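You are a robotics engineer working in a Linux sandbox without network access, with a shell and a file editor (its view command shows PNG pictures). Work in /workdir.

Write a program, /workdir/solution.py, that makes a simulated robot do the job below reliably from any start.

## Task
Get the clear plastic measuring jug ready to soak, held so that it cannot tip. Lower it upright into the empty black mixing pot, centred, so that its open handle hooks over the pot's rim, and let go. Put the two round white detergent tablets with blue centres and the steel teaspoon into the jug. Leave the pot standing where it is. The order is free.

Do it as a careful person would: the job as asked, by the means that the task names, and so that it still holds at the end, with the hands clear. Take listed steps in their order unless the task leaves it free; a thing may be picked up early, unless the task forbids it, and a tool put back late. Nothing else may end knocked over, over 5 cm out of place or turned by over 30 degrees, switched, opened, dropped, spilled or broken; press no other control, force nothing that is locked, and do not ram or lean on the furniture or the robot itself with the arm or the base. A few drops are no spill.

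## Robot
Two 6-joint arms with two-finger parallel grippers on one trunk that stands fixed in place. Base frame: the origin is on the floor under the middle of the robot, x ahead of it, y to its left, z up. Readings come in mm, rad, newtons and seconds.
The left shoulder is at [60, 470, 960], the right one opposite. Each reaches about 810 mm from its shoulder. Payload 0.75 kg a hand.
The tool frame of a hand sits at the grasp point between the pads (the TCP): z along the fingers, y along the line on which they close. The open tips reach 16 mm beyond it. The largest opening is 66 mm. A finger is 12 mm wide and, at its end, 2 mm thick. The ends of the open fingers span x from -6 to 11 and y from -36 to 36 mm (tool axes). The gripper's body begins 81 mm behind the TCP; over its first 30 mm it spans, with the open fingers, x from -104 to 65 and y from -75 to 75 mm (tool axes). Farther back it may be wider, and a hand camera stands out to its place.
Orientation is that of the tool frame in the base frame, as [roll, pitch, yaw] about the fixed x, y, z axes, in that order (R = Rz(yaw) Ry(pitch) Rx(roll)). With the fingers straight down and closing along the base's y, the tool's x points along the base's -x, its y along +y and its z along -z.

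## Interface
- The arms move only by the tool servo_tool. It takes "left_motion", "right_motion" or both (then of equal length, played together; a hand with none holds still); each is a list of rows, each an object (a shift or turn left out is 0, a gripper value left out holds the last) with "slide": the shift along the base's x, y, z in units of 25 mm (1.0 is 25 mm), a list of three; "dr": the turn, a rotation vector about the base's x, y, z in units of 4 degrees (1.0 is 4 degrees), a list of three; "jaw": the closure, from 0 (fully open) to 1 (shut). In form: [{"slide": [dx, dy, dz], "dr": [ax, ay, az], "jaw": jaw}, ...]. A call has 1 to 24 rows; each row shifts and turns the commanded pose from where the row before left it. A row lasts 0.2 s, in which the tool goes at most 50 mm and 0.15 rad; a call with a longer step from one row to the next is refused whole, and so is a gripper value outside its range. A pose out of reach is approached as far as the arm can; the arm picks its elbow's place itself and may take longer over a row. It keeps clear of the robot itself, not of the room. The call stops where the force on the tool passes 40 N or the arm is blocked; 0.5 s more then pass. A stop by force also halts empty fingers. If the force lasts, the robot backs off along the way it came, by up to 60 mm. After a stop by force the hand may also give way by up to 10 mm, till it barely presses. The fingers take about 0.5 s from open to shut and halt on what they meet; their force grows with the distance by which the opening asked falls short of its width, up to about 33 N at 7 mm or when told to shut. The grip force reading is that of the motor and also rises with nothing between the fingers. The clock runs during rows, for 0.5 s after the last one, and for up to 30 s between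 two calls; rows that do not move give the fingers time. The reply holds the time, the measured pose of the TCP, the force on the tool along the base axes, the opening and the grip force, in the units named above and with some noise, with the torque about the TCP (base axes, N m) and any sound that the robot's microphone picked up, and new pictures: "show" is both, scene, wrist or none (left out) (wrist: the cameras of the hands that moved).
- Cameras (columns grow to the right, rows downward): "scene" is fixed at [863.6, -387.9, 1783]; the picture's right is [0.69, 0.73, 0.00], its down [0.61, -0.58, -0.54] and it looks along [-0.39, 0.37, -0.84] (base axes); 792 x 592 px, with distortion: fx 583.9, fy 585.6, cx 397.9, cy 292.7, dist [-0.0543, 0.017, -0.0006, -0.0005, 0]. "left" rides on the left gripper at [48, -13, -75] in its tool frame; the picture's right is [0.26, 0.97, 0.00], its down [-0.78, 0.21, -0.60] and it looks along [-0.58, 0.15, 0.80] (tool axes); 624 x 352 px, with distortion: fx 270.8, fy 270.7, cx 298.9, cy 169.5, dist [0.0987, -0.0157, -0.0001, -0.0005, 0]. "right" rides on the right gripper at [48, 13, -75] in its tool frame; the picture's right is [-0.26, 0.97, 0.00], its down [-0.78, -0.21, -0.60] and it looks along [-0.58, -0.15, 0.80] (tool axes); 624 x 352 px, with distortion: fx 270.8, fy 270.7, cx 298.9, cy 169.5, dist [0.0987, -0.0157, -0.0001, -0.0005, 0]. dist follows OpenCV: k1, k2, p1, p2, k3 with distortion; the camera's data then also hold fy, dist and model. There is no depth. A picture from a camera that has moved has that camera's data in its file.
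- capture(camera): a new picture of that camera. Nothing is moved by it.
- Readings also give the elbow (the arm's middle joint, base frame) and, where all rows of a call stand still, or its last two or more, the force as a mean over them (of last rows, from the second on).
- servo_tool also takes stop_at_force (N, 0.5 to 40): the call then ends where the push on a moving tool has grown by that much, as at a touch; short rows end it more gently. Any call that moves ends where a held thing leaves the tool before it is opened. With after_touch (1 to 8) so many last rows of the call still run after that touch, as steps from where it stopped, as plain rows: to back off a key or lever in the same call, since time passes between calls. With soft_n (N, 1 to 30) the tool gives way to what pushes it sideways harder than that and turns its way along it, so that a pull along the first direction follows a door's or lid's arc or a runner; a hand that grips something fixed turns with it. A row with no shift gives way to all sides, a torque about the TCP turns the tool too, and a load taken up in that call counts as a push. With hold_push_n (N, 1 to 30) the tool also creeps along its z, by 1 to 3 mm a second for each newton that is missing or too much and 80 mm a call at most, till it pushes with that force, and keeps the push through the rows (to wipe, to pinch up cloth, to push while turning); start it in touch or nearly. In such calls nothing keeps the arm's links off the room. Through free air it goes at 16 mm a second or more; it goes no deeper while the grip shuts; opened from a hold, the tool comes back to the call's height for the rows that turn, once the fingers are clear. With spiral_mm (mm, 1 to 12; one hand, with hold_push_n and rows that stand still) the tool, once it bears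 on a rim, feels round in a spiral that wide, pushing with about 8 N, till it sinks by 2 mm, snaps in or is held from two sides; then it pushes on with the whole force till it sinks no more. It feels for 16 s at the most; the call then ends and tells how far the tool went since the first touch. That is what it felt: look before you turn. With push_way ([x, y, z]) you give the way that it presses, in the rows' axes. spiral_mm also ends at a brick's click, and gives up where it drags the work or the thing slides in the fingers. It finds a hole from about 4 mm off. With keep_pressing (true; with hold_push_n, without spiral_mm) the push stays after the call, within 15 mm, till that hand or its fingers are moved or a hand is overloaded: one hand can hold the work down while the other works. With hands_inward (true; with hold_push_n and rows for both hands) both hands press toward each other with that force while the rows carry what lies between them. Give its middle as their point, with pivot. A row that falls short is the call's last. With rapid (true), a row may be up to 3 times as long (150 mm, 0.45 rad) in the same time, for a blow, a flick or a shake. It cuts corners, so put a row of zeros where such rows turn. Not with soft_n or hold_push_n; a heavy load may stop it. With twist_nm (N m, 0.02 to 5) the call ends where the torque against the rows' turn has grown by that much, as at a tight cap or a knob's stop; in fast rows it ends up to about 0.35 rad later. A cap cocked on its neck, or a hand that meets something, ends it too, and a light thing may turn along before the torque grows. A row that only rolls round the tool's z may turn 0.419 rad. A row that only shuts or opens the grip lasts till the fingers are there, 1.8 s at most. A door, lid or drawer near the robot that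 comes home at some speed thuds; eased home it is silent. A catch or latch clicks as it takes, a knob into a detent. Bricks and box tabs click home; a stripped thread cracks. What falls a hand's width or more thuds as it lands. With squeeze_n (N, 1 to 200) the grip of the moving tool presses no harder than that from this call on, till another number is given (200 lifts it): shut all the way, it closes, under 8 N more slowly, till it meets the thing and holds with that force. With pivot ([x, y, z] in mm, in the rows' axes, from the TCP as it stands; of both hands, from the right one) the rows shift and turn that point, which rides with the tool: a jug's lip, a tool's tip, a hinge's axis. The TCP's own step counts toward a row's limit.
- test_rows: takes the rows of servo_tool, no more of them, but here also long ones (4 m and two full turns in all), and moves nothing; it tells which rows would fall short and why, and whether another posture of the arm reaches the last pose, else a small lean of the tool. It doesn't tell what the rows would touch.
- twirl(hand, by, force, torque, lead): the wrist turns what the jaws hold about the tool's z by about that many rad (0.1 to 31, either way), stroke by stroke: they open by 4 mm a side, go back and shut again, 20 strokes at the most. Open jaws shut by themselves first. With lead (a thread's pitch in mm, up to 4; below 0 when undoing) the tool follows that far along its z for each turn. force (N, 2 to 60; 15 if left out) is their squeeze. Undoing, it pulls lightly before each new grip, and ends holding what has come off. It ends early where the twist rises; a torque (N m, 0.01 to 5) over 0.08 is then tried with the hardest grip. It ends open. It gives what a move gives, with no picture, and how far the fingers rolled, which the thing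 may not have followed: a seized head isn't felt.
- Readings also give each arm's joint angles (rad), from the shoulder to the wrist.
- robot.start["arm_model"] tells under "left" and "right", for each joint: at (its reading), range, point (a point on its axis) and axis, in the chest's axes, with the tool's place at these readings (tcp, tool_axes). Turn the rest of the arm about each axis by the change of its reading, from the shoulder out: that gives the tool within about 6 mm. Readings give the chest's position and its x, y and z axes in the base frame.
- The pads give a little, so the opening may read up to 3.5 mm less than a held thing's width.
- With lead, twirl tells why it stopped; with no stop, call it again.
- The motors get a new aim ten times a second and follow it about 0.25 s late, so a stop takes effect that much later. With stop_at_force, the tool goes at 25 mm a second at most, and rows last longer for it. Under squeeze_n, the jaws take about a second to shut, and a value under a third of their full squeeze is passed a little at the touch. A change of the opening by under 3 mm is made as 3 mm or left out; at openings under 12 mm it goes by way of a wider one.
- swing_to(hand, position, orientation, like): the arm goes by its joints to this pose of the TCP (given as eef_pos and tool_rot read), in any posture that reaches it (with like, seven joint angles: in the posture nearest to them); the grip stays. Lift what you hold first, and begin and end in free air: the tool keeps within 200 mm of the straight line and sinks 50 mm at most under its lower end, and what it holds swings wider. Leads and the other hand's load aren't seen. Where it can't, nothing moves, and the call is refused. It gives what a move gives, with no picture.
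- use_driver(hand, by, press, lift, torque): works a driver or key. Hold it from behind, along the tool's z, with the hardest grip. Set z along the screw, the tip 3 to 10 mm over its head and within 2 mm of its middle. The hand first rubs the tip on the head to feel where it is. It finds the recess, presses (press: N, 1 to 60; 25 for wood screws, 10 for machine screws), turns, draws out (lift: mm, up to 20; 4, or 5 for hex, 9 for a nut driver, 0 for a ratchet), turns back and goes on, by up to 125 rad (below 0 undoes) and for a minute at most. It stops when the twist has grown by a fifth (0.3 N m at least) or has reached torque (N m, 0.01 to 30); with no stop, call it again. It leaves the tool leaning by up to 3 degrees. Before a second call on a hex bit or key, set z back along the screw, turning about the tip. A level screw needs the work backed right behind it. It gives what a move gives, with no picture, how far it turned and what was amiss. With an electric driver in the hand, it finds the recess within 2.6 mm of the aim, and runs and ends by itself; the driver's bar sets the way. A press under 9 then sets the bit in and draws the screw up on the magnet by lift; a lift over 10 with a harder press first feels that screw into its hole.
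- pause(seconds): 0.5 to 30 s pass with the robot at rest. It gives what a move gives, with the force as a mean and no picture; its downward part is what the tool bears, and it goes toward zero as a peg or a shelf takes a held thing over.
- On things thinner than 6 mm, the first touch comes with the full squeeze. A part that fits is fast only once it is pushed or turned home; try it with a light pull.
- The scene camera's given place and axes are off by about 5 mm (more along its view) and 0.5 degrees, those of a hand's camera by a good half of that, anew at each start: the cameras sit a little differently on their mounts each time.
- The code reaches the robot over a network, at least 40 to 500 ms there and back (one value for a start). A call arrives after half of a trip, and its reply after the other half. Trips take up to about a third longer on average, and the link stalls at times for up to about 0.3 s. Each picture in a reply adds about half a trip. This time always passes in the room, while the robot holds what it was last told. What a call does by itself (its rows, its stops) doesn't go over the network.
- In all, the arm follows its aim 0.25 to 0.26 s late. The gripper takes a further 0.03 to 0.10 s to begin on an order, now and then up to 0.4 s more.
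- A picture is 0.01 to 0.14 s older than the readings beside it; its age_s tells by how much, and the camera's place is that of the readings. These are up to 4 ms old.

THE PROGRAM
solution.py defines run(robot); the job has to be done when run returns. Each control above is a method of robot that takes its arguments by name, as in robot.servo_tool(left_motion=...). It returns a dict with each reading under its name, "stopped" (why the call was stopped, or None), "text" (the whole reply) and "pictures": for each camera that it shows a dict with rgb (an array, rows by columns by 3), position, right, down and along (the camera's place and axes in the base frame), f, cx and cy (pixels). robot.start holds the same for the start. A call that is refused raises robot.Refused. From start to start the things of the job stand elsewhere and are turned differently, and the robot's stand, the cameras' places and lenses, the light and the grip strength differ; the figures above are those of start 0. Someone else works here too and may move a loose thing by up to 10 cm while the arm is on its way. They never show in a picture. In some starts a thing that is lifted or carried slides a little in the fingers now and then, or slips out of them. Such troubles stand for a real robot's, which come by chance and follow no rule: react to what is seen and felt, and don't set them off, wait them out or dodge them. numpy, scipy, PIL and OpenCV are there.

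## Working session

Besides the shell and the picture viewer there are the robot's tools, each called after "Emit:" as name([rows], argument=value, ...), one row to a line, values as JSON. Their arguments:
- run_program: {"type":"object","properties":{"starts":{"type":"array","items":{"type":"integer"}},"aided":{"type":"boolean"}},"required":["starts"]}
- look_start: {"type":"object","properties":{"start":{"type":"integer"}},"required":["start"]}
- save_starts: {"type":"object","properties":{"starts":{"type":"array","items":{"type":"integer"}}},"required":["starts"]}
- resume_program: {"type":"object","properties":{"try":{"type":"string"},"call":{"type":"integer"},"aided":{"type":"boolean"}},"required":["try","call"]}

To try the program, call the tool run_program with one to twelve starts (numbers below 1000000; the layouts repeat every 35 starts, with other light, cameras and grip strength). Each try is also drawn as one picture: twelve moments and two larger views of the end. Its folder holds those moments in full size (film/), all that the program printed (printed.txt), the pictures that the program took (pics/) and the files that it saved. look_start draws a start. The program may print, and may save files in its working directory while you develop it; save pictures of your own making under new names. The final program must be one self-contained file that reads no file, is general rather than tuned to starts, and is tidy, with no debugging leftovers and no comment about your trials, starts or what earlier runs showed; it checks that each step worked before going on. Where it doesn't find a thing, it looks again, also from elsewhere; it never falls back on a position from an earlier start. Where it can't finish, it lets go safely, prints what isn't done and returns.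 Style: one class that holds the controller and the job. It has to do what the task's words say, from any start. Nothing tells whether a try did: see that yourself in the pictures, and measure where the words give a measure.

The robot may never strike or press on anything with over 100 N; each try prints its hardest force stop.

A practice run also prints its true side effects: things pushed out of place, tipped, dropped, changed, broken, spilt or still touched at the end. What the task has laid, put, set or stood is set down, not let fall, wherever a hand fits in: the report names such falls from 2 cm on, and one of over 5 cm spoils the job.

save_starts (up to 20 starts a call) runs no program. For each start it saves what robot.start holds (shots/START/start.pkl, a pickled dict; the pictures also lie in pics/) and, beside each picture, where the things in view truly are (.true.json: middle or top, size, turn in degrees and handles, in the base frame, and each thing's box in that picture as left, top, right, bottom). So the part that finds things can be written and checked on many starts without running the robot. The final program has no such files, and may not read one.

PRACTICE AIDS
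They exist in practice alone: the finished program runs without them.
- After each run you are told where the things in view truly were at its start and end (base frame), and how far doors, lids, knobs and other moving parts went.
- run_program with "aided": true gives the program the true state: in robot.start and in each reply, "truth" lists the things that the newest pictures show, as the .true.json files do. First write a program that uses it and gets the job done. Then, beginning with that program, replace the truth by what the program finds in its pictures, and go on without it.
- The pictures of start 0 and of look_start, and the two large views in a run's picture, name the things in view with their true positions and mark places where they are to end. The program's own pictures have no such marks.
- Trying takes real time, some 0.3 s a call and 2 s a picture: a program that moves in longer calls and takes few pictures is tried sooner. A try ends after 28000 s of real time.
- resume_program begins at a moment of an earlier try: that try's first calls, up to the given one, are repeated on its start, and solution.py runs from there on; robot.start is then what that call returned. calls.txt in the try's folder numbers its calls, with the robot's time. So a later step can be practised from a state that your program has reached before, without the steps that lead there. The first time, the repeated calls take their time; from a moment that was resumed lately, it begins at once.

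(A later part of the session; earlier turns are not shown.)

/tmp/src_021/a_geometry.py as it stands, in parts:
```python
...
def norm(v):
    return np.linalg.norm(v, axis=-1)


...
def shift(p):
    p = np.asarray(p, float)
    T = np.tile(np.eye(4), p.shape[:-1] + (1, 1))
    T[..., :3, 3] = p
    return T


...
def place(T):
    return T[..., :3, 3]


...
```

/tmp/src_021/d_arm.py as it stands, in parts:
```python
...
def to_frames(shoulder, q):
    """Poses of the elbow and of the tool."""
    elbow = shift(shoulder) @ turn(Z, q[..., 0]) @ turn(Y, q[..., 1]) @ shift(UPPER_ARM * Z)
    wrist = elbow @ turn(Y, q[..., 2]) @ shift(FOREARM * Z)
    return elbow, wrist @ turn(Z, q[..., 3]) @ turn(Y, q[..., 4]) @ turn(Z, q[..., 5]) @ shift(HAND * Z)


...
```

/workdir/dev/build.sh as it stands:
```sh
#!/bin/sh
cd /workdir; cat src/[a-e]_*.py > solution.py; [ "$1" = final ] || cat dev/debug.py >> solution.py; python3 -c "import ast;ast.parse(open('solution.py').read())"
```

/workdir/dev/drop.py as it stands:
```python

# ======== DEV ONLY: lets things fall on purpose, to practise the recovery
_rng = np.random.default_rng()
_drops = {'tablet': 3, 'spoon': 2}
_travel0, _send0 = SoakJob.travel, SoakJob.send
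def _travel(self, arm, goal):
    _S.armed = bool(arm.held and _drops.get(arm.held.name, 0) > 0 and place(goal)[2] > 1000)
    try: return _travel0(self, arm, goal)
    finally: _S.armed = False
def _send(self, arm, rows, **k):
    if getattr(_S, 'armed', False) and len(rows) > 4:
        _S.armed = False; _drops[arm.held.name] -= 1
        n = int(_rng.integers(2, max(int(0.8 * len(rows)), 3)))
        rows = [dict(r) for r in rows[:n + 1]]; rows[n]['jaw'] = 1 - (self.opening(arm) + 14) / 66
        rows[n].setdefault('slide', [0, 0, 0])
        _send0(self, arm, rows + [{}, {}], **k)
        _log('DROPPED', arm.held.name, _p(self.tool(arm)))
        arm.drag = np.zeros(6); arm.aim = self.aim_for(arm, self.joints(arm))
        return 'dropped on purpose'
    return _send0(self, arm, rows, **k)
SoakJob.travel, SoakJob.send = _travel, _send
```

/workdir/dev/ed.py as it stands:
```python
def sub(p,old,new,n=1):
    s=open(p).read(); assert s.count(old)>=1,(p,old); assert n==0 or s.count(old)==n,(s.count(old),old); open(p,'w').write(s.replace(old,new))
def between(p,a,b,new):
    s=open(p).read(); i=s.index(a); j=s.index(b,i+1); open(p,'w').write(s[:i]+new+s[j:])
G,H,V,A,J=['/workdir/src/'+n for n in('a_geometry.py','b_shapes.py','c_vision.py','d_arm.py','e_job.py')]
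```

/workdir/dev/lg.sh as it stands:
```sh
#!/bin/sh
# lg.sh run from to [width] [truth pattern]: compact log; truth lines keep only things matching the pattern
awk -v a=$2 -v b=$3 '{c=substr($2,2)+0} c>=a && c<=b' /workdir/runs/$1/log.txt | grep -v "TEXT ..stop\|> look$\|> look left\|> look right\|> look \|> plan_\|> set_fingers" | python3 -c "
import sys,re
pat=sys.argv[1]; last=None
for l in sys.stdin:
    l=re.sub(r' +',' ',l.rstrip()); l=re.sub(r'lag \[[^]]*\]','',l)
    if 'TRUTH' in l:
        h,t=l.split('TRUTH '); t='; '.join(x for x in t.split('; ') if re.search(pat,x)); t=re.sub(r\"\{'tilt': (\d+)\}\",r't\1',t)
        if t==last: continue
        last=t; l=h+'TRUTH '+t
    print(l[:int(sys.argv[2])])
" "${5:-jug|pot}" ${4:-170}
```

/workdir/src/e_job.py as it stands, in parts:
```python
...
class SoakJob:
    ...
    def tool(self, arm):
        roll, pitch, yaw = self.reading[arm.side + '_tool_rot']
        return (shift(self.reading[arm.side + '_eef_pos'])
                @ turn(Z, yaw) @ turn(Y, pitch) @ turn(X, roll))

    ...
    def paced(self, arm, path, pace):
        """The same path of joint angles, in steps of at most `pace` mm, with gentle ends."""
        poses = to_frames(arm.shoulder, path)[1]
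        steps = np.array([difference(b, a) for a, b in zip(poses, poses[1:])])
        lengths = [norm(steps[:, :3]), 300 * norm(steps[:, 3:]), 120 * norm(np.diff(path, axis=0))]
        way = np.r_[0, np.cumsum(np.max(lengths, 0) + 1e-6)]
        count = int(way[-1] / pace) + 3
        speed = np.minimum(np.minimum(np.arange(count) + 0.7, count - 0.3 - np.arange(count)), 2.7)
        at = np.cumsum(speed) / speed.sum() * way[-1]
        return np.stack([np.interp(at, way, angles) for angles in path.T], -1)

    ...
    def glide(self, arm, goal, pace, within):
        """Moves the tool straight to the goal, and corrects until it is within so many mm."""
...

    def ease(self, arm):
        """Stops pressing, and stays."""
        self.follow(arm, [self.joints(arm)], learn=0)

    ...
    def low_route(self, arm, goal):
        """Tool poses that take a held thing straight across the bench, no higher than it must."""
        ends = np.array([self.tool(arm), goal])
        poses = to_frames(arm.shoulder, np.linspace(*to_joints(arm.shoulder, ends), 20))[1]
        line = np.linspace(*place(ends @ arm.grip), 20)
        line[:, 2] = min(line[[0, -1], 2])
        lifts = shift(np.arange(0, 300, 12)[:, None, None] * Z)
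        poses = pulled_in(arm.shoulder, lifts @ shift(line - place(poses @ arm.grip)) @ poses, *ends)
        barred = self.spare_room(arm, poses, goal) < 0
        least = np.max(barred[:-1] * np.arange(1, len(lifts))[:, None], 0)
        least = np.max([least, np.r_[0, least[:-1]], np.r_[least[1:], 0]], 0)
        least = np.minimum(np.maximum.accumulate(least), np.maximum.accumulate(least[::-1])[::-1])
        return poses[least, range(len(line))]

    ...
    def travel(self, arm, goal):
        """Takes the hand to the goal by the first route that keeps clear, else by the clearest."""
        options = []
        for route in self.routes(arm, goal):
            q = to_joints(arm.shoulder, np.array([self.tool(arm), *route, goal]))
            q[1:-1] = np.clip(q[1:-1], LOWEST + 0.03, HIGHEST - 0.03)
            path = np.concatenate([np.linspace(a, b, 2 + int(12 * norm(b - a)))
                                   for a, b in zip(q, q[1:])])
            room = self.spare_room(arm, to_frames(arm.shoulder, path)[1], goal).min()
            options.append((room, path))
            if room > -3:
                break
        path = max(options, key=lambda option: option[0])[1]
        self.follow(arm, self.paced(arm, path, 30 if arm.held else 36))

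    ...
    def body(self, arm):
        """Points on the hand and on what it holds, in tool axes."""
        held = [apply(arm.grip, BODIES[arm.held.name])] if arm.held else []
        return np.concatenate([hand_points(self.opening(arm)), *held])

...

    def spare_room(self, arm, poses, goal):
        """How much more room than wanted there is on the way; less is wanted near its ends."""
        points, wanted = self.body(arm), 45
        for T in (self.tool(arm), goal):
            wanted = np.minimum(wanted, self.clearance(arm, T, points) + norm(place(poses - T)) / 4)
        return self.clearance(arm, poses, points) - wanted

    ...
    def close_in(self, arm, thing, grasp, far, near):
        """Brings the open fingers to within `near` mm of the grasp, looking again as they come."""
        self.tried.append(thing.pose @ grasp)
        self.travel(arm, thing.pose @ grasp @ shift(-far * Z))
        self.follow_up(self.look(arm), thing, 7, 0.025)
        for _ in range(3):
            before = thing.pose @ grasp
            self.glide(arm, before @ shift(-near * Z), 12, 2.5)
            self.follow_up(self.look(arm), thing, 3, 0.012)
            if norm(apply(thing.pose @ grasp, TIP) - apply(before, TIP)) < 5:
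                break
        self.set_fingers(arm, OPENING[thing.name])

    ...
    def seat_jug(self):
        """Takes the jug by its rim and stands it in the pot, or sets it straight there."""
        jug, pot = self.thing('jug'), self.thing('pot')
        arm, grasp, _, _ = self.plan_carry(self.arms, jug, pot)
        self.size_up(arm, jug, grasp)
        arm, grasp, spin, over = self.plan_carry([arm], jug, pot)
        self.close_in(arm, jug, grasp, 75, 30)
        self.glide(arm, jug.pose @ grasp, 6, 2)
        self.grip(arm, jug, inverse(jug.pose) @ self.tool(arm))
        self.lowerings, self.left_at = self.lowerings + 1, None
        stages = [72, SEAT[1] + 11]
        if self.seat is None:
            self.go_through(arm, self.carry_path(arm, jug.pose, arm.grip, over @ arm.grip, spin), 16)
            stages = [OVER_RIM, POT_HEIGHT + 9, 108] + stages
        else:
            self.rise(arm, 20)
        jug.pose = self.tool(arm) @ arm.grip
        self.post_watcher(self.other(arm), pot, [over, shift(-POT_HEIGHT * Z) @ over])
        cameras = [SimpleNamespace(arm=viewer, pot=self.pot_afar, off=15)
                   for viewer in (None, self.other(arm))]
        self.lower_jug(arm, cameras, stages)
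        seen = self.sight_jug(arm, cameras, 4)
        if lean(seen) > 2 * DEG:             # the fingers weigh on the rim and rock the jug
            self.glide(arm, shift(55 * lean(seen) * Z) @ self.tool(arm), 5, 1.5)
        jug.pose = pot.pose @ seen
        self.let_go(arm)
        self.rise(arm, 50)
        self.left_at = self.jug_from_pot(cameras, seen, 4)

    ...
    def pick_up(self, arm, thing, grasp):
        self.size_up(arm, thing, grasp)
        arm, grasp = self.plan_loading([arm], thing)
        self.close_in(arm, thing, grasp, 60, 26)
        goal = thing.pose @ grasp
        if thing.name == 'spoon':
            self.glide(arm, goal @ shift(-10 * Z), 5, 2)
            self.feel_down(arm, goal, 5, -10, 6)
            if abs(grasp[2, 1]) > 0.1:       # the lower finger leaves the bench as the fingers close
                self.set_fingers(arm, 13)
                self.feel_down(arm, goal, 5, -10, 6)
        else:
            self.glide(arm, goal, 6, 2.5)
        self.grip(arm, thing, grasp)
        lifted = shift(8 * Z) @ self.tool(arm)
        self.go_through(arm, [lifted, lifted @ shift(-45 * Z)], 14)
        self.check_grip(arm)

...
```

```bash
cd /workdir && python3 - <<'EOF'
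import sys; sys.path.insert(0,'dev')
from ed import *
sub(J,"barred = self.spare_room(arm, poses, goal) < 0","barred = self.spare_room(arm, poses, goal, 45) < 0")
sub(J,"""            room = self.spare_room(arm, to_frames(arm.shoulder, path)[1], goal).min()
""","""            poses = to_frames(arm.shoulder, path)[1]
            room = self.spare_room(arm, poses, goal, 24 if arm.held else 45).min()
""")
sub(J,"""    def spare_room(self, arm, poses, goal):""","""    def spare_room(self, arm, poses, goal, wanted):""")
sub(J,"""        points, wanted = self.body(arm), 45
""","""        points = self.body(arm)
""")
EOF
(OMP_NUM_THREADS=1 python3 dev/froute.py 0 35 > /tmp/f0.txt 2>&1 &  OMP_NUM_THREADS=1 python3 dev/froute.py 0 35 1 > /tmp/f1.txt 2>&1; wait); grep -hE '<r[1-9]|e-|Trouble|Not done|things|carcass|slack' /tmp/f0.txt; echo; grep -hE '<r[1-9]|e-|Trouble|Not done|things|carcass|slack' /tmp/f1.txt
```

```text
 5 <r0 n16 z1093/1069 e26/44 dq0.7/0.4 0.1s> <r0 n14 z1086/1065 e74/74 dq0.8/0.7 0.1s> <r0 n28 z1128/1111 e76/76 dq1.5/1.3 0.1s> !things 7
11 <r0 n19 z1089/1073 e6/25 dq0.7/0.6 0.1s> <r0 n21 z1098/1074 e68/68 dq1.0/0.9 0.1s> <r0 n30 z1131/1116 e64/64 dq1.5/1.5 0.1s> !things 10
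12 <r0 n21 z1088/1076 e0/0 dq1.0/0.9 0.1s> <r0 n17 z1088/1074 e82/82 dq0.8/0.8 0.1s> <r0 n29 z1130/1123 e35/35 dq3.3/3.3 0.1s> !things 12 !bend 51 !body-bench 10
16 <r0 n15 z1092/1069 e46/55 dq0.6/0.4 0.1s> <r0 n16 z1080/1063 e69/69 dq0.8/0.8 0.1s> <r0 n28 z1143/1124 e67/67 dq1.0/0.9 0.1s> !things 12 !bend 59
22 <r0 n17 z1084/1062 e111/134 dq1.3/1.3 0.1s> <r0 n14 z1086/1061 e134/134 dq0.6/0.4 0.1s> <r0 n22 z1140/1128 e126/129 dq1.1/1.1 0.1s> !things 9 !bend 47
23 <r0 n15 z1091/1067 e42/52 dq0.6/0.3 0.1s> <r14 n14 z1080/1065 e86/86 dq0.7/0.7 0.2s> <r0 n37 z1133/1124 e59/67 dq2.2/2.2 0.1s>

 5 <r0 n16 z1093/1069 e26/44 dq0.7/0.4 0.1s> <r0 n14 z1086/1065 e74/74 dq0.8/0.7 0.1s> <r0 n28 z1128/1111 e76/76 dq1.5/1.3 0.1s> !things 12 !bend 28
11 <r0 n19 z1089/1073 e6/25 dq0.7/0.6 0.1s> <r0 n17 z1088/1072 e65/65 dq1.0/0.9 0.1s> <r0 n27 z1141/1123 e73/73 dq1.0/1.0 0.1s> !things 10 !body-bench 10
12 <r0 n18 z1083/1072 e7/7 dq0.7/0.7 0.1s> <r0 n25 z1126/1116 e46/46 dq1.1/1.1 0.1s> !bend 62 !body-bench 9 Trouble: no hand can take the tablet to the jug Not done: 1 tablet(s) still on the bench
16 <r0 n15 z1092/1069 e46/55 dq0.6/0.4 0.1s> <r0 n16 z1080/1063 e69/69 dq0.8/0.8 0.1s> <r0 n28 z1143/1124 e67/67 dq1.0/0.9 0.1s> !things 12 !bend 59 !carcass 12
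22 <r0 n17 z1084/1062 e111/134 dq1.3/1.3 0.1s> <r0 n14 z1086/1061 e134/134 dq0.6/0.4 0.1s> <r0 n22 z1138/1121 e130/130 dq1.6/1.6 0.1s> !things 9 !bend 47 !body-bench 8
23 <r0 n15 z1091/1069 e41/53 dq0.8/0.3 0.1s> <r14 n14 z1088/1063 e129/134 dq0.8/0.8 0.2s> <r0 n33 z1145/1129 e67/67 dq1.8/1.8 0.1s> !body-bench 10
24 <r0 n26 z1090/1075 e24/49 dq1.6/1.5 0.1s> <r0 n28 z1132/1124 e31/66 dq1.4/1.2 0.1s> Trouble: no hand can take the tablet to the jug Not done: 1 tablet(s) still on the bench
28 <r0 n33 z1100/1077 e21/68 dq2.1/1.8 0.1s> <r0 n36 z1099/1078 e91/116 dq2.6/2.5 0.1s> <r0 n25 z1133/1124 e6/13 dq1.0/0.8 0.1s> !things 11 !bend 57
31 <r0 n30 z1098/1078 e70/109 dq1.9/1.7 0.1s> <r14 n15 z1086/1066 e97/97 dq0.8/0.7 0.2s> <r0 n28 z1135/1127 e36/36 dq2.2/2.1 0.1s> !things 11 !bend 37 !body-bench 4
33 <r0 n33 z1104/1079 e60/117 dq1.7/1.2 0.1s> <r0 n15 z1081/1062 e115/115 dq0.6/0.5 0.1s> <r0 n37 z1133/1127 e33/33 dq2.4/2.2 0.1s> !things 11 !bend 54
```

```bash
cd /workdir && python3 - <<'EOF'
import sys; sys.path.insert(0,'dev')
from ed import *
sub(J,'''    def ease(self, arm):''','''    def approach(self, arm, goal, pace, within):
        """Glides to a goal where the hand is to touch nothing."""
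        self.glide(arm, goal, pace, within)
        if norm(place(self.tool(arm) - goal)) > 9:
            raise RuntimeError(f'something is in the way of the {arm.side} hand')

    def ease(self, arm):''')
sub(J,"self.glide(arm, before @ shift(-near * Z), 12, 2.5)","self.approach(arm, before @ shift(-near * Z), 12, 2.5)")
sub(J,"self.glide(arm, jug.pose @ grasp, 6, 2)","self.approach(arm, jug.pose @ grasp, 6, 2)")
sub(J,"self.glide(arm, goal @ shift(-10 * Z), 5, 2)","self.approach(arm, goal @ shift(-10 * Z), 5, 2)")
sub(J,"self.glide(arm, goal, 6, 2.5)","self.approach(arm, goal, 6, 2.5)")
EOF
sh dev/lg.sh 023_start83 0 999 200 | grep -n -B14 -A6 'out of reach' | head -60; echo; sh dev/lg.sh 023_start86 325 350 200
```

```text
144- 107.5 c70 > grip right tablet [2.2 -3.8 21.6 | 180.0 -6.0 120.0]
145- 109.5 c71 width 38.2 grip 17.2
146- 109.5 c71 > rise right 35
147- 111.1 c72 > put_in_jug right
148- 111.1 c72 > look_at_load right
149- 111.1 c73 track tablet d073 q=0.82 [486.1 -165.4 888.7 | 1.7 0.6 0.3] moved [ 2.5 -2.2 1.4] [ 1.3 -0.7 -0. ]
150- 111.1 c73 > travel right [383.9 -54.3 1086.6 | -180.0 24.0 -157.3]
151- 111.1 c74 TEXT ['heard: thud']
152- 118.0 c74 DROPPED tablet [321.1 -255.8 1259.7 | 169.0 -3.3 132.6]
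153- 118.0 c74 PRINT Trouble: dropped on purpose
154- 118.0 c74 > make_safe
155- 118.0 c74 > let_go right
156- 119.4 c75 width 60.2 grip 0.1
157- 119.4 c75 > rise right 70
158: 119.4 c75 PRINT Trouble: a pose is out of reach
159- 119.4 c75 > travel right [300.0 -470.0 1160.1 | 180.0 0.0 180.0]
160- 122.0 c76 at [0.6 1.6 0.3] [-0.3 -1.1 0.1]  F [12.1 1.4 11.6] w 60.2
161- 122.0 c76 > survey {}
162- 122.0 c77 track o106 d077 q=0.74 [368.8 -59.2 885.4 | -0.8 0.4 35.7] moved [-0.3 0.5 -0.1] [0. 0.1 0. ]
163- 122.0 c77 pot [365.8 -60.9 861.7 | 0.0 0.0 0.0]
164- 122.0 c77 jug [369.1 -59.8 885.5 | -0.9 0.4 35.7]

 632.6 c329 at [ 1. -0.6 5.2] [-0.2 -0.8 -0. ]  F [-15.9 16.4 1.4] w 25.5
 633.9 c330 width 12.5 grip 0.2
 633.9 c330 > feel_down left [522.9 117.2 870.4 | 166.2 -24.7 53.5] 5 -10 6
 638.5 c335 at [ 1.3 -0.5 3.5] [-0.1 -0.7 -0.3]  F [ 7.3 -12.4 12.2] w 13.5
 638.5 c335 > grip left spoon [12.0 -1.3 16.1 | 163.5 -24.1 -173.1]
 639.9 c336 width 3.9 grip 32.5
 639.9 c336 > rise left 35
 641.6 c337 > put_in_jug left
 641.6 c337 > look_at_load left
 641.6 c338 TRUTH jug [301. 72. 962.] yaw -57.0 t0; pot [291. 88. 927.] yaw -46.0 t0
 641.6 c338 track spoon d338 q=0.42 [527.7 132.6 891.1 | -76.3 2.8 -139.3] moved [ 1.6 0.4 -0.1] [ 0.8 -2.3 -6.5]
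 641.6 c338 > travel left [291.8 72.0 1142.7 | -180.0 30.0 75.2]
 641.6 c339 TEXT ['heard: thud']
 645.5 c339 DROPPED spoon [497.7 151.5 1056.9 | 165.4 -25.9 53.6]
 645.5 c339 PRINT Trouble: dropped on purpose
 645.5 c339 > make_safe
 645.5 c339 > put_back left
 645.5 c339 > rise left 20.0
 645.5 c340 TEXT ['heard: thud, thud']
 647.1 c340 > travel left [524.9 115.8 908.0 | 165.0 -24.9 53.5]
 649.8 c341 at [-2.8 2.9 7.4] [-0.4 -0.9 0.1]  F [ 4.3 -3.8 6.3] w 15.6
 649.8 c341 > glide left [524.9 115.8 888.0 | 165.0 -24.9 53.5] 8 4
 652.6 c343 at [-1.2 -0.2 0.5] [-0.1 -0.2 -0.1]  F [-11.4 10.6 0.6] w 15.6
 652.6 c343 > feel_down left [524.9 115.8 874.0 | 165.0 -24.9 53.5] 10 -2 4
```

```bash
cd /workdir && sh dev/build.sh && cat dev/drop.py >> solution.py && cp -r src /tmp/src_024 && echo ok
```

```text
ok
```

Emit:
run_program(starts=[88,89,90,91,92,93,94,95,96,97,98,99], aided=true)

```text
start 88: the program ran to its end; ended at 524 s after 277 calls; force stops 0; side effects: none; picture: runs/024_start88/film.png
truly, at the start (base frame, mm): measuring jug middle [541.0, 75.0, 932.0], turned 21.0 degrees; mixing pot middle [403.0, -85.0, 927.0], turned -121.0 degrees; detergent tablet middle [643.0, -233.0, 868.0], turned 45.0 degrees; detergent tablet middle [607.0, -370.0, 868.0], turned -56.0 degrees; teaspoon middle [707.0, -284.0, 867.0], turned -122.0 degrees
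truly, at the end (base frame, mm): measuring jug middle [419.0, -72.0, 952.0], turned 37.0 degrees; mixing pot middle [406.0, -83.0, 927.0], turned -119.0 degrees; detergent tablet middle [387.0, -76.0, 893.0], turned -18.0 degrees; teaspoon middle [415.0, -84.0, 933.0], turned 45.0 degrees
truly, parts that move: front right carcass screw slides from -1 (shut) to 23 (open) mm: 0 at the start, 0 to 0 on the way, 0 at the end; vice jaw slides from -2 (shut) to 55 (open) mm: -2 at the start, -2 to -2 on the way, -2 at the end; vice handle turns from 0 (shut) to 4900 (open) degrees: 0 at the start, 0 to 0 on the way, 0 at the end; back right carcass screw slides from -1 (shut) to 23 (open) mm: 0 at the start, 0 to 0 on the way, 0 at the end; sealant gun rod slides from -1 (shut) to 70 (open) mm: -0 at the start, -0 to -0 on the way, -0 at the end
Trouble: dropped on purpose
Trouble: dropped on purpose
Trouble: dropped on purpose
Trouble: dropped on purpose
Trouble: dropped on purpose
Done: the jug stands in the pot, with both tablets and the teaspoon in it.

start 89: the program ran to its end; ended at 451 s after 244 calls; force stops 0; side effects: teaspoon on the floor; picture: runs/024_start89/film.png
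truly, at the start (base frame, mm): measuring jug middle [566.0, 136.0, 932.0], turned -61.0 degrees; mixing pot middle [426.0, -36.0, 927.0], turned -132.0 degrees; detergent tablet middle [643.0, -92.0, 868.0], turned 45.0 degrees; detergent tablet middle [549.0, -85.0, 868.0], turned -150.0 degrees; teaspoon middle [626.0, -246.0, 867.0], turned -68.0 degrees
truly, at the end (base frame, mm): measuring jug middle [427.0, -54.0, 960.0], turned -89.0 degrees; mixing pot middle [427.0, -36.0, 927.0], turned -133.0 degrees; detergent tablet middle [956.0, -203.0, 880.0], turned -140.0 degrees; teaspoon middle [460.0, -199.0, 7.0], turned 82.0 degrees
truly, parts that move: front right carcass screw slides from -1 (shut) to 23 (open) mm: 0 at the start, 0 to 0 on the way, 0 at the end; back right carcass screw slides from -1 (shut) to 23 (open) mm: 0 at the start, 0 to 0 on the way, 0 at the end; vice jaw slides from -2 (shut) to 55 (open) mm: -2 at the start, -2 to -2 on the way, -2 at the end; sealant gun rod slides from -1 (shut) to 70 (open) mm: -0 at the start, -0 to -0 on the way, 0 at the end; vice handle turns from 0 (shut) to 4900 (open) degrees: 0 at the start, 0 to 0 on the way, 0 at the end; sealant gun trigger slides from 0 (shut) to 20 (open) mm: -0 at the start, -0 to -0 on the way, -0 at the end
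Trouble: dropped on purpose
Trouble: dropped on purpose
Trouble: the tablet is not where it was
Trouble: dropped on purpose
Trouble: dropped on purpose
Trouble: the spoon is not where it was
Not done: 1 tablet(s) not found, and not seen to go into the jug; 1 spoon(s) not found, and not seen to go into the jug

start 90: the program ran to its end; ended at 965 s after 445 calls; force stops 0; side effects: water jug tipped; picture: runs/024_start90/film.png
truly, at the start (base frame, mm): measuring jug middle [610.0, 141.0, 932.0], turned -132.0 degrees; mixing pot middle [394.0, -6.0, 927.0], turned -63.0 degrees; detergent tablet middle [643.0, -92.0, 868.0], turned 45.0 degrees; detergent tablet middle [484.0, -110.0, 868.0], turned 65.0 degrees; teaspoon middle [586.0, -172.0, 867.0], turned 179.0 degrees
truly, at the end (base frame, mm): measuring jug middle [656.0, 176.0, 908.0], turned -27.0 degrees; mixing pot middle [392.0, -8.0, 927.0], turned -64.0 degrees; detergent tablet middle [643.0, -92.0, 868.0], turned 45.0 degrees; detergent tablet middle [484.0, -110.0, 868.0], turned 65.0 degrees; teaspoon middle [586.0, -172.0, 867.0], turned 179.0 degrees
truly, parts that move: front right carcass screw slides from -1 (shut) to 23 (open) mm: 0 at the start, 0 to 0 on the way, 0 at the end; back right carcass screw slides from -1 (shut) to 23 (open) mm: 0 at the start, 0 to 0 on the way, 0 at the end; vice jaw slides from -2 (shut) to 55 (open) mm: -2 at the start, -2 to -2 on the way, -2 at the end; vice handle turns from 0 (shut) to 4900 (open) degrees: 0 at the start, 0 to 0 on the way, 0 at the end
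Trouble: stopped in row 24 (left hand): the held thing left the tool; the commanded pose is now the measured one
Trouble: the pot or the jug is not seen
Trouble: the pot or the jug is not seen
Trouble: the pot or the jug is not seen
Trouble: the pot or the jug is not seen
Trouble: the pot or the jug is not seen
Trouble: the pot or the jug is not seen
Trouble: the pot or the jug is not seen
Trouble: the pot or the jug is not seen
Trouble: the pot or the jug is not seen
Trouble: the pot or the jug is not seen
Trouble: the pot or the jug is not seen
Trouble: the pot or the jug is not seen
Trouble: the pot or the jug is not seen
Not done: the jug is not seen standing upright in the pot; 2 tablet(s) still on the bench; 1 spoon(s) still on the bench

start 91: the program ran to its end; ended at 616 s after 321 calls; force stops 1, the hardest at 40 N; side effects: teaspoon on the floor; picture: runs/024_start91/film.png
truly, at the start (base frame, mm): measuring jug middle [599.0, 147.0, 932.0], turned 66.0 degrees; mixing pot middle [382.0, 16.0, 927.0], turned -133.0 degrees; detergent tablet middle [643.0, -92.0, 868.0], turned 45.0 degrees; detergent tablet middle [515.0, -93.0, 868.0], turned 149.0 degrees; teaspoon middle [713.0, -193.0, 867.0], turned 142.0 degrees
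truly, at the end (base frame, mm): measuring jug middle [391.0, 30.0, 960.0], turned 64.0 degrees; mixing pot middle [383.0, 14.0, 927.0], turned -133.0 degrees
truly, parts that move: front right carcass screw slides from -1 (shut) to 23 (open) mm: 0 at the start, 0 to 0 on the way, 0 at the end; back right carcass screw slides from -1 (shut) to 23 (open) mm: 0 at the start, 0 to 0 on the way, 0 at the end; vice jaw slides from -2 (shut) to 55 (open) mm: -2 at the start, -2 to -2 on the way, -2 at the end; vice handle turns from 0 (shut) to 4900 (open) degrees: 0 at the start, 0 to 0 on the way, 0 at the end; sealant gun rod slides from -1 (shut) to 70 (open) mm: -0 at the start, -0 to -0 on the way, -0 at the end
Trouble: dropped on purpose
Trouble: dropped on purpose
Trouble: dropped on purpose
Trouble: dropped on purpose
Trouble: something is in the way of the right hand
Trouble: dropped on purpose
Not done: 1 spoon(s) not found, and not seen to go into the jug

start 92: the program ran to its end; ended at 601 s after 395 calls; force stops 0; side effects: none; picture: runs/024_start92/film.png
truly, at the start (base frame, mm): measuring jug middle [518.0, 151.0, 932.0], turned -157.0 degrees; mixing pot middle [458.0, -64.0, 927.0], turned -130.0 degrees; detergent tablet middle [643.0, -163.0, 868.0], turned 45.0 degrees; detergent tablet middle [593.0, -114.0, 868.0], turned 36.0 degrees; teaspoon middle [727.0, -272.0, 867.0], turned -31.0 degrees
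truly, at the end (base frame, mm): measuring jug middle [446.0, -75.0, 952.0], turned -132.0 degrees; mixing pot middle [459.0, -63.0, 927.0], turned -131.0 degrees; detergent tablet middle [555.0, -125.0, 880.0], turned -73.0 degrees; teaspoon middle [459.0, -61.0, 936.0], turned 86.0 degrees
truly, parts that move: front right carcass screw slides from -1 (shut) to 23 (open) mm: 0 at the start, 0 to 0 on the way, 0 at the end; back right carcass screw slides from -1 (shut) to 23 (open) mm: 0 at the start, 0 to 0 on the way, 0 at the end; vice jaw slides from -2 (shut) to 55 (open) mm: -2 at the start, -2 to -2 on the way, -2 at the end; sealant gun rod slides from -1 (shut) to 70 (open) mm: -0 at the start, -0 to -0 on the way, -0 at the end; vice handle turns from 0 (shut) to 4900 (open) degrees: 0 at the start, 0 to 0 on the way, 0 at the end
Trouble: dropped on purpose
Trouble: dropped on purpose
Trouble: dropped on purpose
Trouble: dropped on purpose
Trouble: the spoon is not in the fingers
Trouble: the spoon is not in the fingers
Trouble: the right hand has not got where it was sent
Trouble: dropped on purpose
Not done: 1 tablet(s) not found, and not seen to go into the jug; 1 spoon(s) not found, and not seen to go into the jug

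start 93: the program ran to its end; ended at 455 s after 275 calls; force stops 0; side effects: wash tablet on the floor; teaspoon on the floor; picture: runs/024_start93/film.png
truly, at the start (base frame, mm): measuring jug middle [539.0, 141.0, 932.0], turned -68.0 degrees; mixing pot middle [440.0, -45.0, 927.0], turned -111.0 degrees; detergent tablet middle [643.0, -92.0, 868.0], turned 45.0 degrees; detergent tablet middle [585.0, -211.0, 868.0], turned 114.0 degrees; teaspoon middle [655.0, -240.0, 867.0], turned 53.0 degrees
truly, at the end (base frame, mm): measuring jug middle [439.0, -61.0, 952.0], turned -87.0 degrees; mixing pot middle [440.0, -43.0, 927.0], turned -112.0 degrees; teaspoon middle [736.0, -407.0, 8.0], turned 9.0 degrees
truly, parts that move: front right carcass screw slides from -1 (shut) to 23 (open) mm: 0 at the start, 0 to 0 on the way, 0 at the end; back right carcass screw slides from -1 (shut) to 23 (open) mm: 0 at the start, 0 to 0 on the way, 0 at the end; vice jaw slides from -2 (shut) to 55 (open) mm: -2 at the start, -2 to -2 on the way, -2 at the end; vice handle turns from 0 (shut) to 4900 (open) degrees: 0 at the start, 0 to 0 on the way, 0 at the end; sealant gun rod slides from -1 (shut) to 70 (open) mm: -0 at the start, -0 to -0 on the way, -0 at the end
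Trouble: stopped in row 6 (left hand): the held thing left the tool; the commanded pose is now the measured one
Trouble: dropped on purpose
Trouble: dropped on purpose
Trouble: dropped on purpose
Trouble: dropped on purpose
Trouble: dropped on purpose
Trouble: stopped in row 8 (right hand): the held thing left the tool; the commanded pose is now the measured one
Not done: 1 tablet(s) not found, and not seen to go into the jug; 1 spoon(s) not found, and not seen to go into the jug

start 94: the program ran to its end; ended at 379 s after 236 calls; force stops 0; side effects: wash tablet on the floor; picture: runs/024_start94/film.png
truly, at the start (base frame, mm): measuring jug middle [547.0, 142.0, 932.0], turned -91.0 degrees; mixing pot middle [409.0, -30.0, 927.0], turned -159.0 degrees; detergent tablet middle [643.0, -92.0, 868.0], turned 45.0 degrees; detergent tablet middle [500.0, -134.0, 868.0], turned -83.0 degrees; teaspoon middle [606.0, -199.0, 867.0], turned 106.0 degrees
truly, at the end (base frame, mm): measuring jug middle [393.0, -40.0, 962.0], turned -151.0 degrees; mixing pot middle [409.0, -30.0, 927.0], turned -159.0 degrees; teaspoon middle [521.0, -198.0, 868.0], turned 113.0 degrees
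truly, parts that move: front right carcass screw slides from -1 (shut) to 23 (open) mm: 0 at the start, 0 to 0 on the way, 0 at the end; vice jaw slides from -2 (shut) to 55 (open) mm: -2 at the start, -2 to -2 on the way, -2 at the end; vice handle turns from 0 (shut) to 4900 (open) degrees: 0 at the start, 0 to 0 on the way, 0 at the end; sealant gun rod slides from -1 (shut) to 70 (open) mm: -0 at the start, -0 to -0 on the way, -0 at the end; back right carcass screw slides from -1 (shut) to 23 (open) mm: 0 at the start, 0 to 0 on the way, 0 at the end
Trouble: dropped on purpose
Trouble: dropped on purpose
Trouble: dropped on purpose
Trouble: dropped on purpose
Not done: 1 tablet(s) not found, and not seen to go into the jug; 1 spoon(s) not found, and not seen to go into the jug

start 95: the program ran to its end; ended at 1130 s after 555 calls; force stops 0; side effects: wash tablet on the floor; picture: runs/024_start95/film.png
truly, at the start (base frame, mm): measuring jug middle [552.0, 167.0, 932.0], turned -78.0 degrees; mixing pot middle [370.0, 30.0, 927.0], turned 118.0 degrees; detergent tablet middle [643.0, -92.0, 868.0], turned 45.0 degrees; detergent tablet middle [494.0, -139.0, 868.0], turned 107.0 degrees; teaspoon middle [642.0, -229.0, 867.0], turned 7.0 degrees
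truly, at the end (base frame, mm): measuring jug middle [370.0, 14.0, 960.0], turned -96.0 degrees; mixing pot middle [371.0, 32.0, 927.0], turned 117.0 degrees; detergent tablet middle [1269.0, -1171.0, 20.0], turned 122.0 degrees; teaspoon middle [369.0, 36.0, 938.0], turned 79.0 degrees
truly, parts that move: front right carcass screw slides from -1 (shut) to 23 (open) mm: 0 at the start, 0 to 0 on the way, 0 at the end; back right carcass screw slides from -1 (shut) to 23 (open) mm: 0 at the start, 0 to 0 on the way, 0 at the end; vice jaw slides from -2 (shut) to 55 (open) mm: -2 at the start, -2 to -2 on the way, -2 at the end; vice handle turns from 0 (shut) to 4900 (open) degrees: 0 at the start, 0 to 0 on the way, 0 at the end; sealant gun rod slides from -1 (shut) to 70 (open) mm: -0 at the start, -0 to -0 on the way, -0 at the end
Trouble: dropped on purpose
Trouble: dropped on purpose
Trouble: dropped on purpose
Trouble: dropped on purpose
Trouble: dropped on purpose
Trouble: something is in the way of the right hand
Trouble: something is in the way of the right hand
Trouble: something is in the way of the right hand
Trouble: something is in the way of the right hand
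Not done: 1 tablet(s) not found, and not seen to go into the jug

start 96: the program ran to its end; ended at 575 s after 275 calls; force stops 0; side effects: wash tablet on the floor; wash tablet on the floor; teaspoon on the floor; picture: runs/024_start96/film.png
truly, at the start (base frame, mm): measuring jug middle [523.0, 98.0, 932.0], turned -16.0 degrees; mixing pot middle [388.0, -39.0, 927.0], turned -136.0 degrees; detergent tablet middle [643.0, -163.0, 868.0], turned 45.0 degrees; detergent tablet middle [496.0, -238.0, 868.0], turned -119.0 degrees; teaspoon middle [588.0, -195.0, 867.0], turned 139.0 degrees
truly, at the end (base frame, mm): measuring jug middle [404.0, -50.0, 953.0], turned -35.0 degrees; mixing pot middle [388.0, -39.0, 927.0], turned -136.0 degrees; detergent tablet middle [358.0, -1618.0, 20.0], turned 76.0 degrees; detergent tablet middle [627.0, -439.0, 8.0], turned 70.0 degrees; teaspoon middle [167.0, -847.0, 7.0], turned -79.0 degrees
truly, parts that move: front right carcass screw slides from -1 (shut) to 23 (open) mm: 0 at the start, 0 to 0 on the way, 0 at the end; vice jaw slides from -2 (shut) to 55 (open) mm: -2 at the start, -2 to -2 on the way, -2 at the end; vice handle turns from 0 (shut) to 4900 (open) degrees: 0 at the start, 0 to 0 on the way, 0 at the end; sealant gun rod slides from -1 (shut) to 70 (open) mm: -0 at the start, -0 to -0 on the way, -0 at the end; back right carcass screw slides from -1 (shut) to 23 (open) mm: 0 at the start, 0 to 0 on the way, 0 at the end
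Trouble: dropped on purpose
Trouble: the tablet is not where it was
Trouble: dropped on purpose
Trouble: the tablet is not where it was
Trouble: dropped on purpose
Trouble: dropped on purpose
Trouble: dropped on purpose
Trouble: no hand can take the spoon to the jug
Not done: 2 tablet(s) not found, and not seen to go into the jug; 1 spoon(s) still on the bench

start 97: the program ran to its end; ended at 469 s after 272 calls; force stops 0; side effects: wash tablet on the floor; picture: runs/024_start97/film.png
truly, at the start (base frame, mm): measuring jug middle [589.0, 48.0, 932.0], turned -142.0 degrees; mixing pot middle [377.0, -86.0, 927.0], turned 51.0 degrees; detergent tablet middle [643.0, -163.0, 868.0], turned 45.0 degrees; detergent tablet middle [540.0, -109.0, 868.0], turned -68.0 degrees; teaspoon middle [592.0, -274.0, 867.0], turned 139.0 degrees
truly, at the end (base frame, mm): measuring jug middle [363.0, -91.0, 954.0], turned -159.0 degrees; mixing pot middle [381.0, -85.0, 927.0], turned 49.0 degrees; detergent tablet middle [477.0, -106.0, 868.0], turned 34.0 degrees; detergent tablet middle [608.0, -212.0, 8.0], turned 80.0 degrees; teaspoon middle [382.0, -85.0, 933.0], turned 24.0 degrees
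truly, parts that move: front right carcass screw slides from -1 (shut) to 23 (open) mm: 0 at the start, 0 to 0 on the way, 0 at the end; vice jaw slides from -2 (shut) to 55 (open) mm: -2 at the start, -2 to -2 on the way, -2 at the end; sealant gun rod slides from -1 (shut) to 70 (open) mm: -0 at the start, -0 to -0 on the way, -0 at the end; back right carcass screw slides from -1 (shut) to 23 (open) mm: 0 at the start, 0 to 0 on the way, 0 at the end; vice handle turns from 0 (shut) to 4900 (open) degrees: 0 at the start, 0 to 0 on the way, 0 at the end
Trouble: dropped on purpose
Trouble: dropped on purpose
Trouble: dropped on purpose
Trouble: no hand can take the tablet to the jug
Trouble: dropped on purpose
Trouble: no hand can take the tablet to the jug
Trouble: dropped on purpose
Trouble: no hand can take the tablet to the jug
Trouble: no hand can take the tablet to the jug
Trouble: no hand can take the tablet to the jug
Trouble: no hand can take the tablet to the jug
Trouble: no hand can take the tablet to the jug
Not done: 2 tablet(s) still on the bench

start 98: the program ran to its end; ended at 784 s after 447 calls; force stops 0; side effects: teaspoon on the floor; picture: runs/024_start98/film.png
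truly, at the start (base frame, mm): measuring jug middle [574.0, 151.0, 932.0], turned -16.0 degrees; mixing pot middle [422.0, -13.0, 927.0], turned 121.0 degrees; detergent tablet middle [643.0, -92.0, 868.0], turned 45.0 degrees; detergent tablet middle [510.0, -112.0, 868.0], turned -165.0 degrees; teaspoon middle [535.0, -219.0, 867.0], turned 138.0 degrees
truly, at the end (base frame, mm): measuring jug middle [441.0, -13.0, 953.0], turned -6.0 degrees; mixing pot middle [423.0, -13.0, 927.0], turned 121.0 degrees; detergent tablet middle [686.0, -22.0, 868.0], turned 46.0 degrees; detergent tablet middle [848.0, -214.0, 868.0], turned -141.0 degrees; teaspoon middle [533.0, -141.0, 8.0], turned -54.0 degrees
truly, parts that move: front right carcass screw slides from -1 (shut) to 23 (open) mm: 0 at the start, 0 to 0 on the way, 0 at the end; back right carcass screw slides from -1 (shut) to 23 (open) mm: 0 at the start, 0 to 0 on the way, 0 at the end; vice jaw slides from -2 (shut) to 55 (open) mm: -2 at the start, -2 to -2 on the way, -2 at the end; vice handle turns from 0 (shut) to 4900 (open) degrees: 0 at the start, 0 to 0 on the way, 0 at the end; sealant gun rod slides from -1 (shut) to 70 (open) mm: -0 at the start, -0 to -0 on the way, -0 at the end
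Trouble: dropped on purpose
Trouble: the tablet is not where it was
Trouble: no hand can take the tablet to the jug
Trouble: dropped on purpose
Trouble: no hand can take the tablet to the jug
Trouble: dropped on purpose
Trouble: no hand can take the tablet to the jug
Trouble: the tablet is not where it was
Trouble: no hand can take the tablet to the jug
Trouble: no hand can take the tablet to the jug
Trouble: the tablet is not where it was
Trouble: no hand can take the tablet to the jug
Trouble: no hand can take the tablet to the jug
Trouble: the tablet is not where it was
Trouble: no hand can take the tablet to the jug
Trouble: no hand can take the tablet to the jug
Trouble: the tablet is not where it was
Trouble: no hand can take the tablet to the jug
Trouble: no hand can take the tablet to the jug
Trouble: the tablet is not where it was
Trouble: no hand can take the tablet to the jug
Trouble: no hand can take the tablet to the jug
Not done: 2 tablet(s) still on the bench; 1 spoon(s) not found, and not seen to go into the jug

start 99: the program ran to its end; ended at 609 s after 317 calls; force stops 0; side effects: none; picture: runs/024_start99/film.png
truly, at the start (base frame, mm): measuring jug middle [498.0, 124.0, 932.0], turned 125.0 degrees; mixing pot middle [361.0, 16.0, 927.0], turned -127.0 degrees; detergent tablet middle [643.0, -92.0, 868.0], turned 45.0 degrees; detergent tablet middle [423.0, -112.0, 868.0], turned -169.0 degrees; teaspoon middle [713.0, -256.0, 867.0], turned -91.0 degrees
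truly, at the end (base frame, mm): measuring jug middle [350.0, 37.0, 962.0], turned 122.0 degrees; mixing pot middle [361.0, 22.0, 927.0], turned -126.0 degrees; detergent tablet middle [367.0, 30.0, 917.0], turned -61.0 degrees; teaspoon middle [358.0, 28.0, 942.0], turned 58.0 degrees
truly, parts that move: front right carcass screw slides from -1 (shut) to 23 (open) mm: 0 at the start, 0 to 0 on the way, 0 at the end; back right carcass screw slides from -1 (shut) to 23 (open) mm: 0 at the start, 0 to 0 on the way, 0 at the end; vice jaw slides from -2 (shut) to 55 (open) mm: -2 at the start, -2 to -2 on the way, -2 at the end; sealant gun rod slides from -1 (shut) to 70 (open) mm: -0 at the start, -0 to -0 on the way, -0 at the end; vice handle turns from 0 (shut) to 4900 (open) degrees: 0 at the start, 0 to 0 on the way, 0 at the end
Trouble: dropped on purpose
Trouble: dropped on purpose
Trouble: the tablet is not where it was
Trouble: dropped on purpose
Trouble: dropped on purpose
Trouble: stopped in row 6 (right hand): the held thing left the tool; the commanded pose is now the measured one
Trouble: dropped on purpose
Done: the jug stands in the pot, with both tablets and the teaspoon in it.
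```

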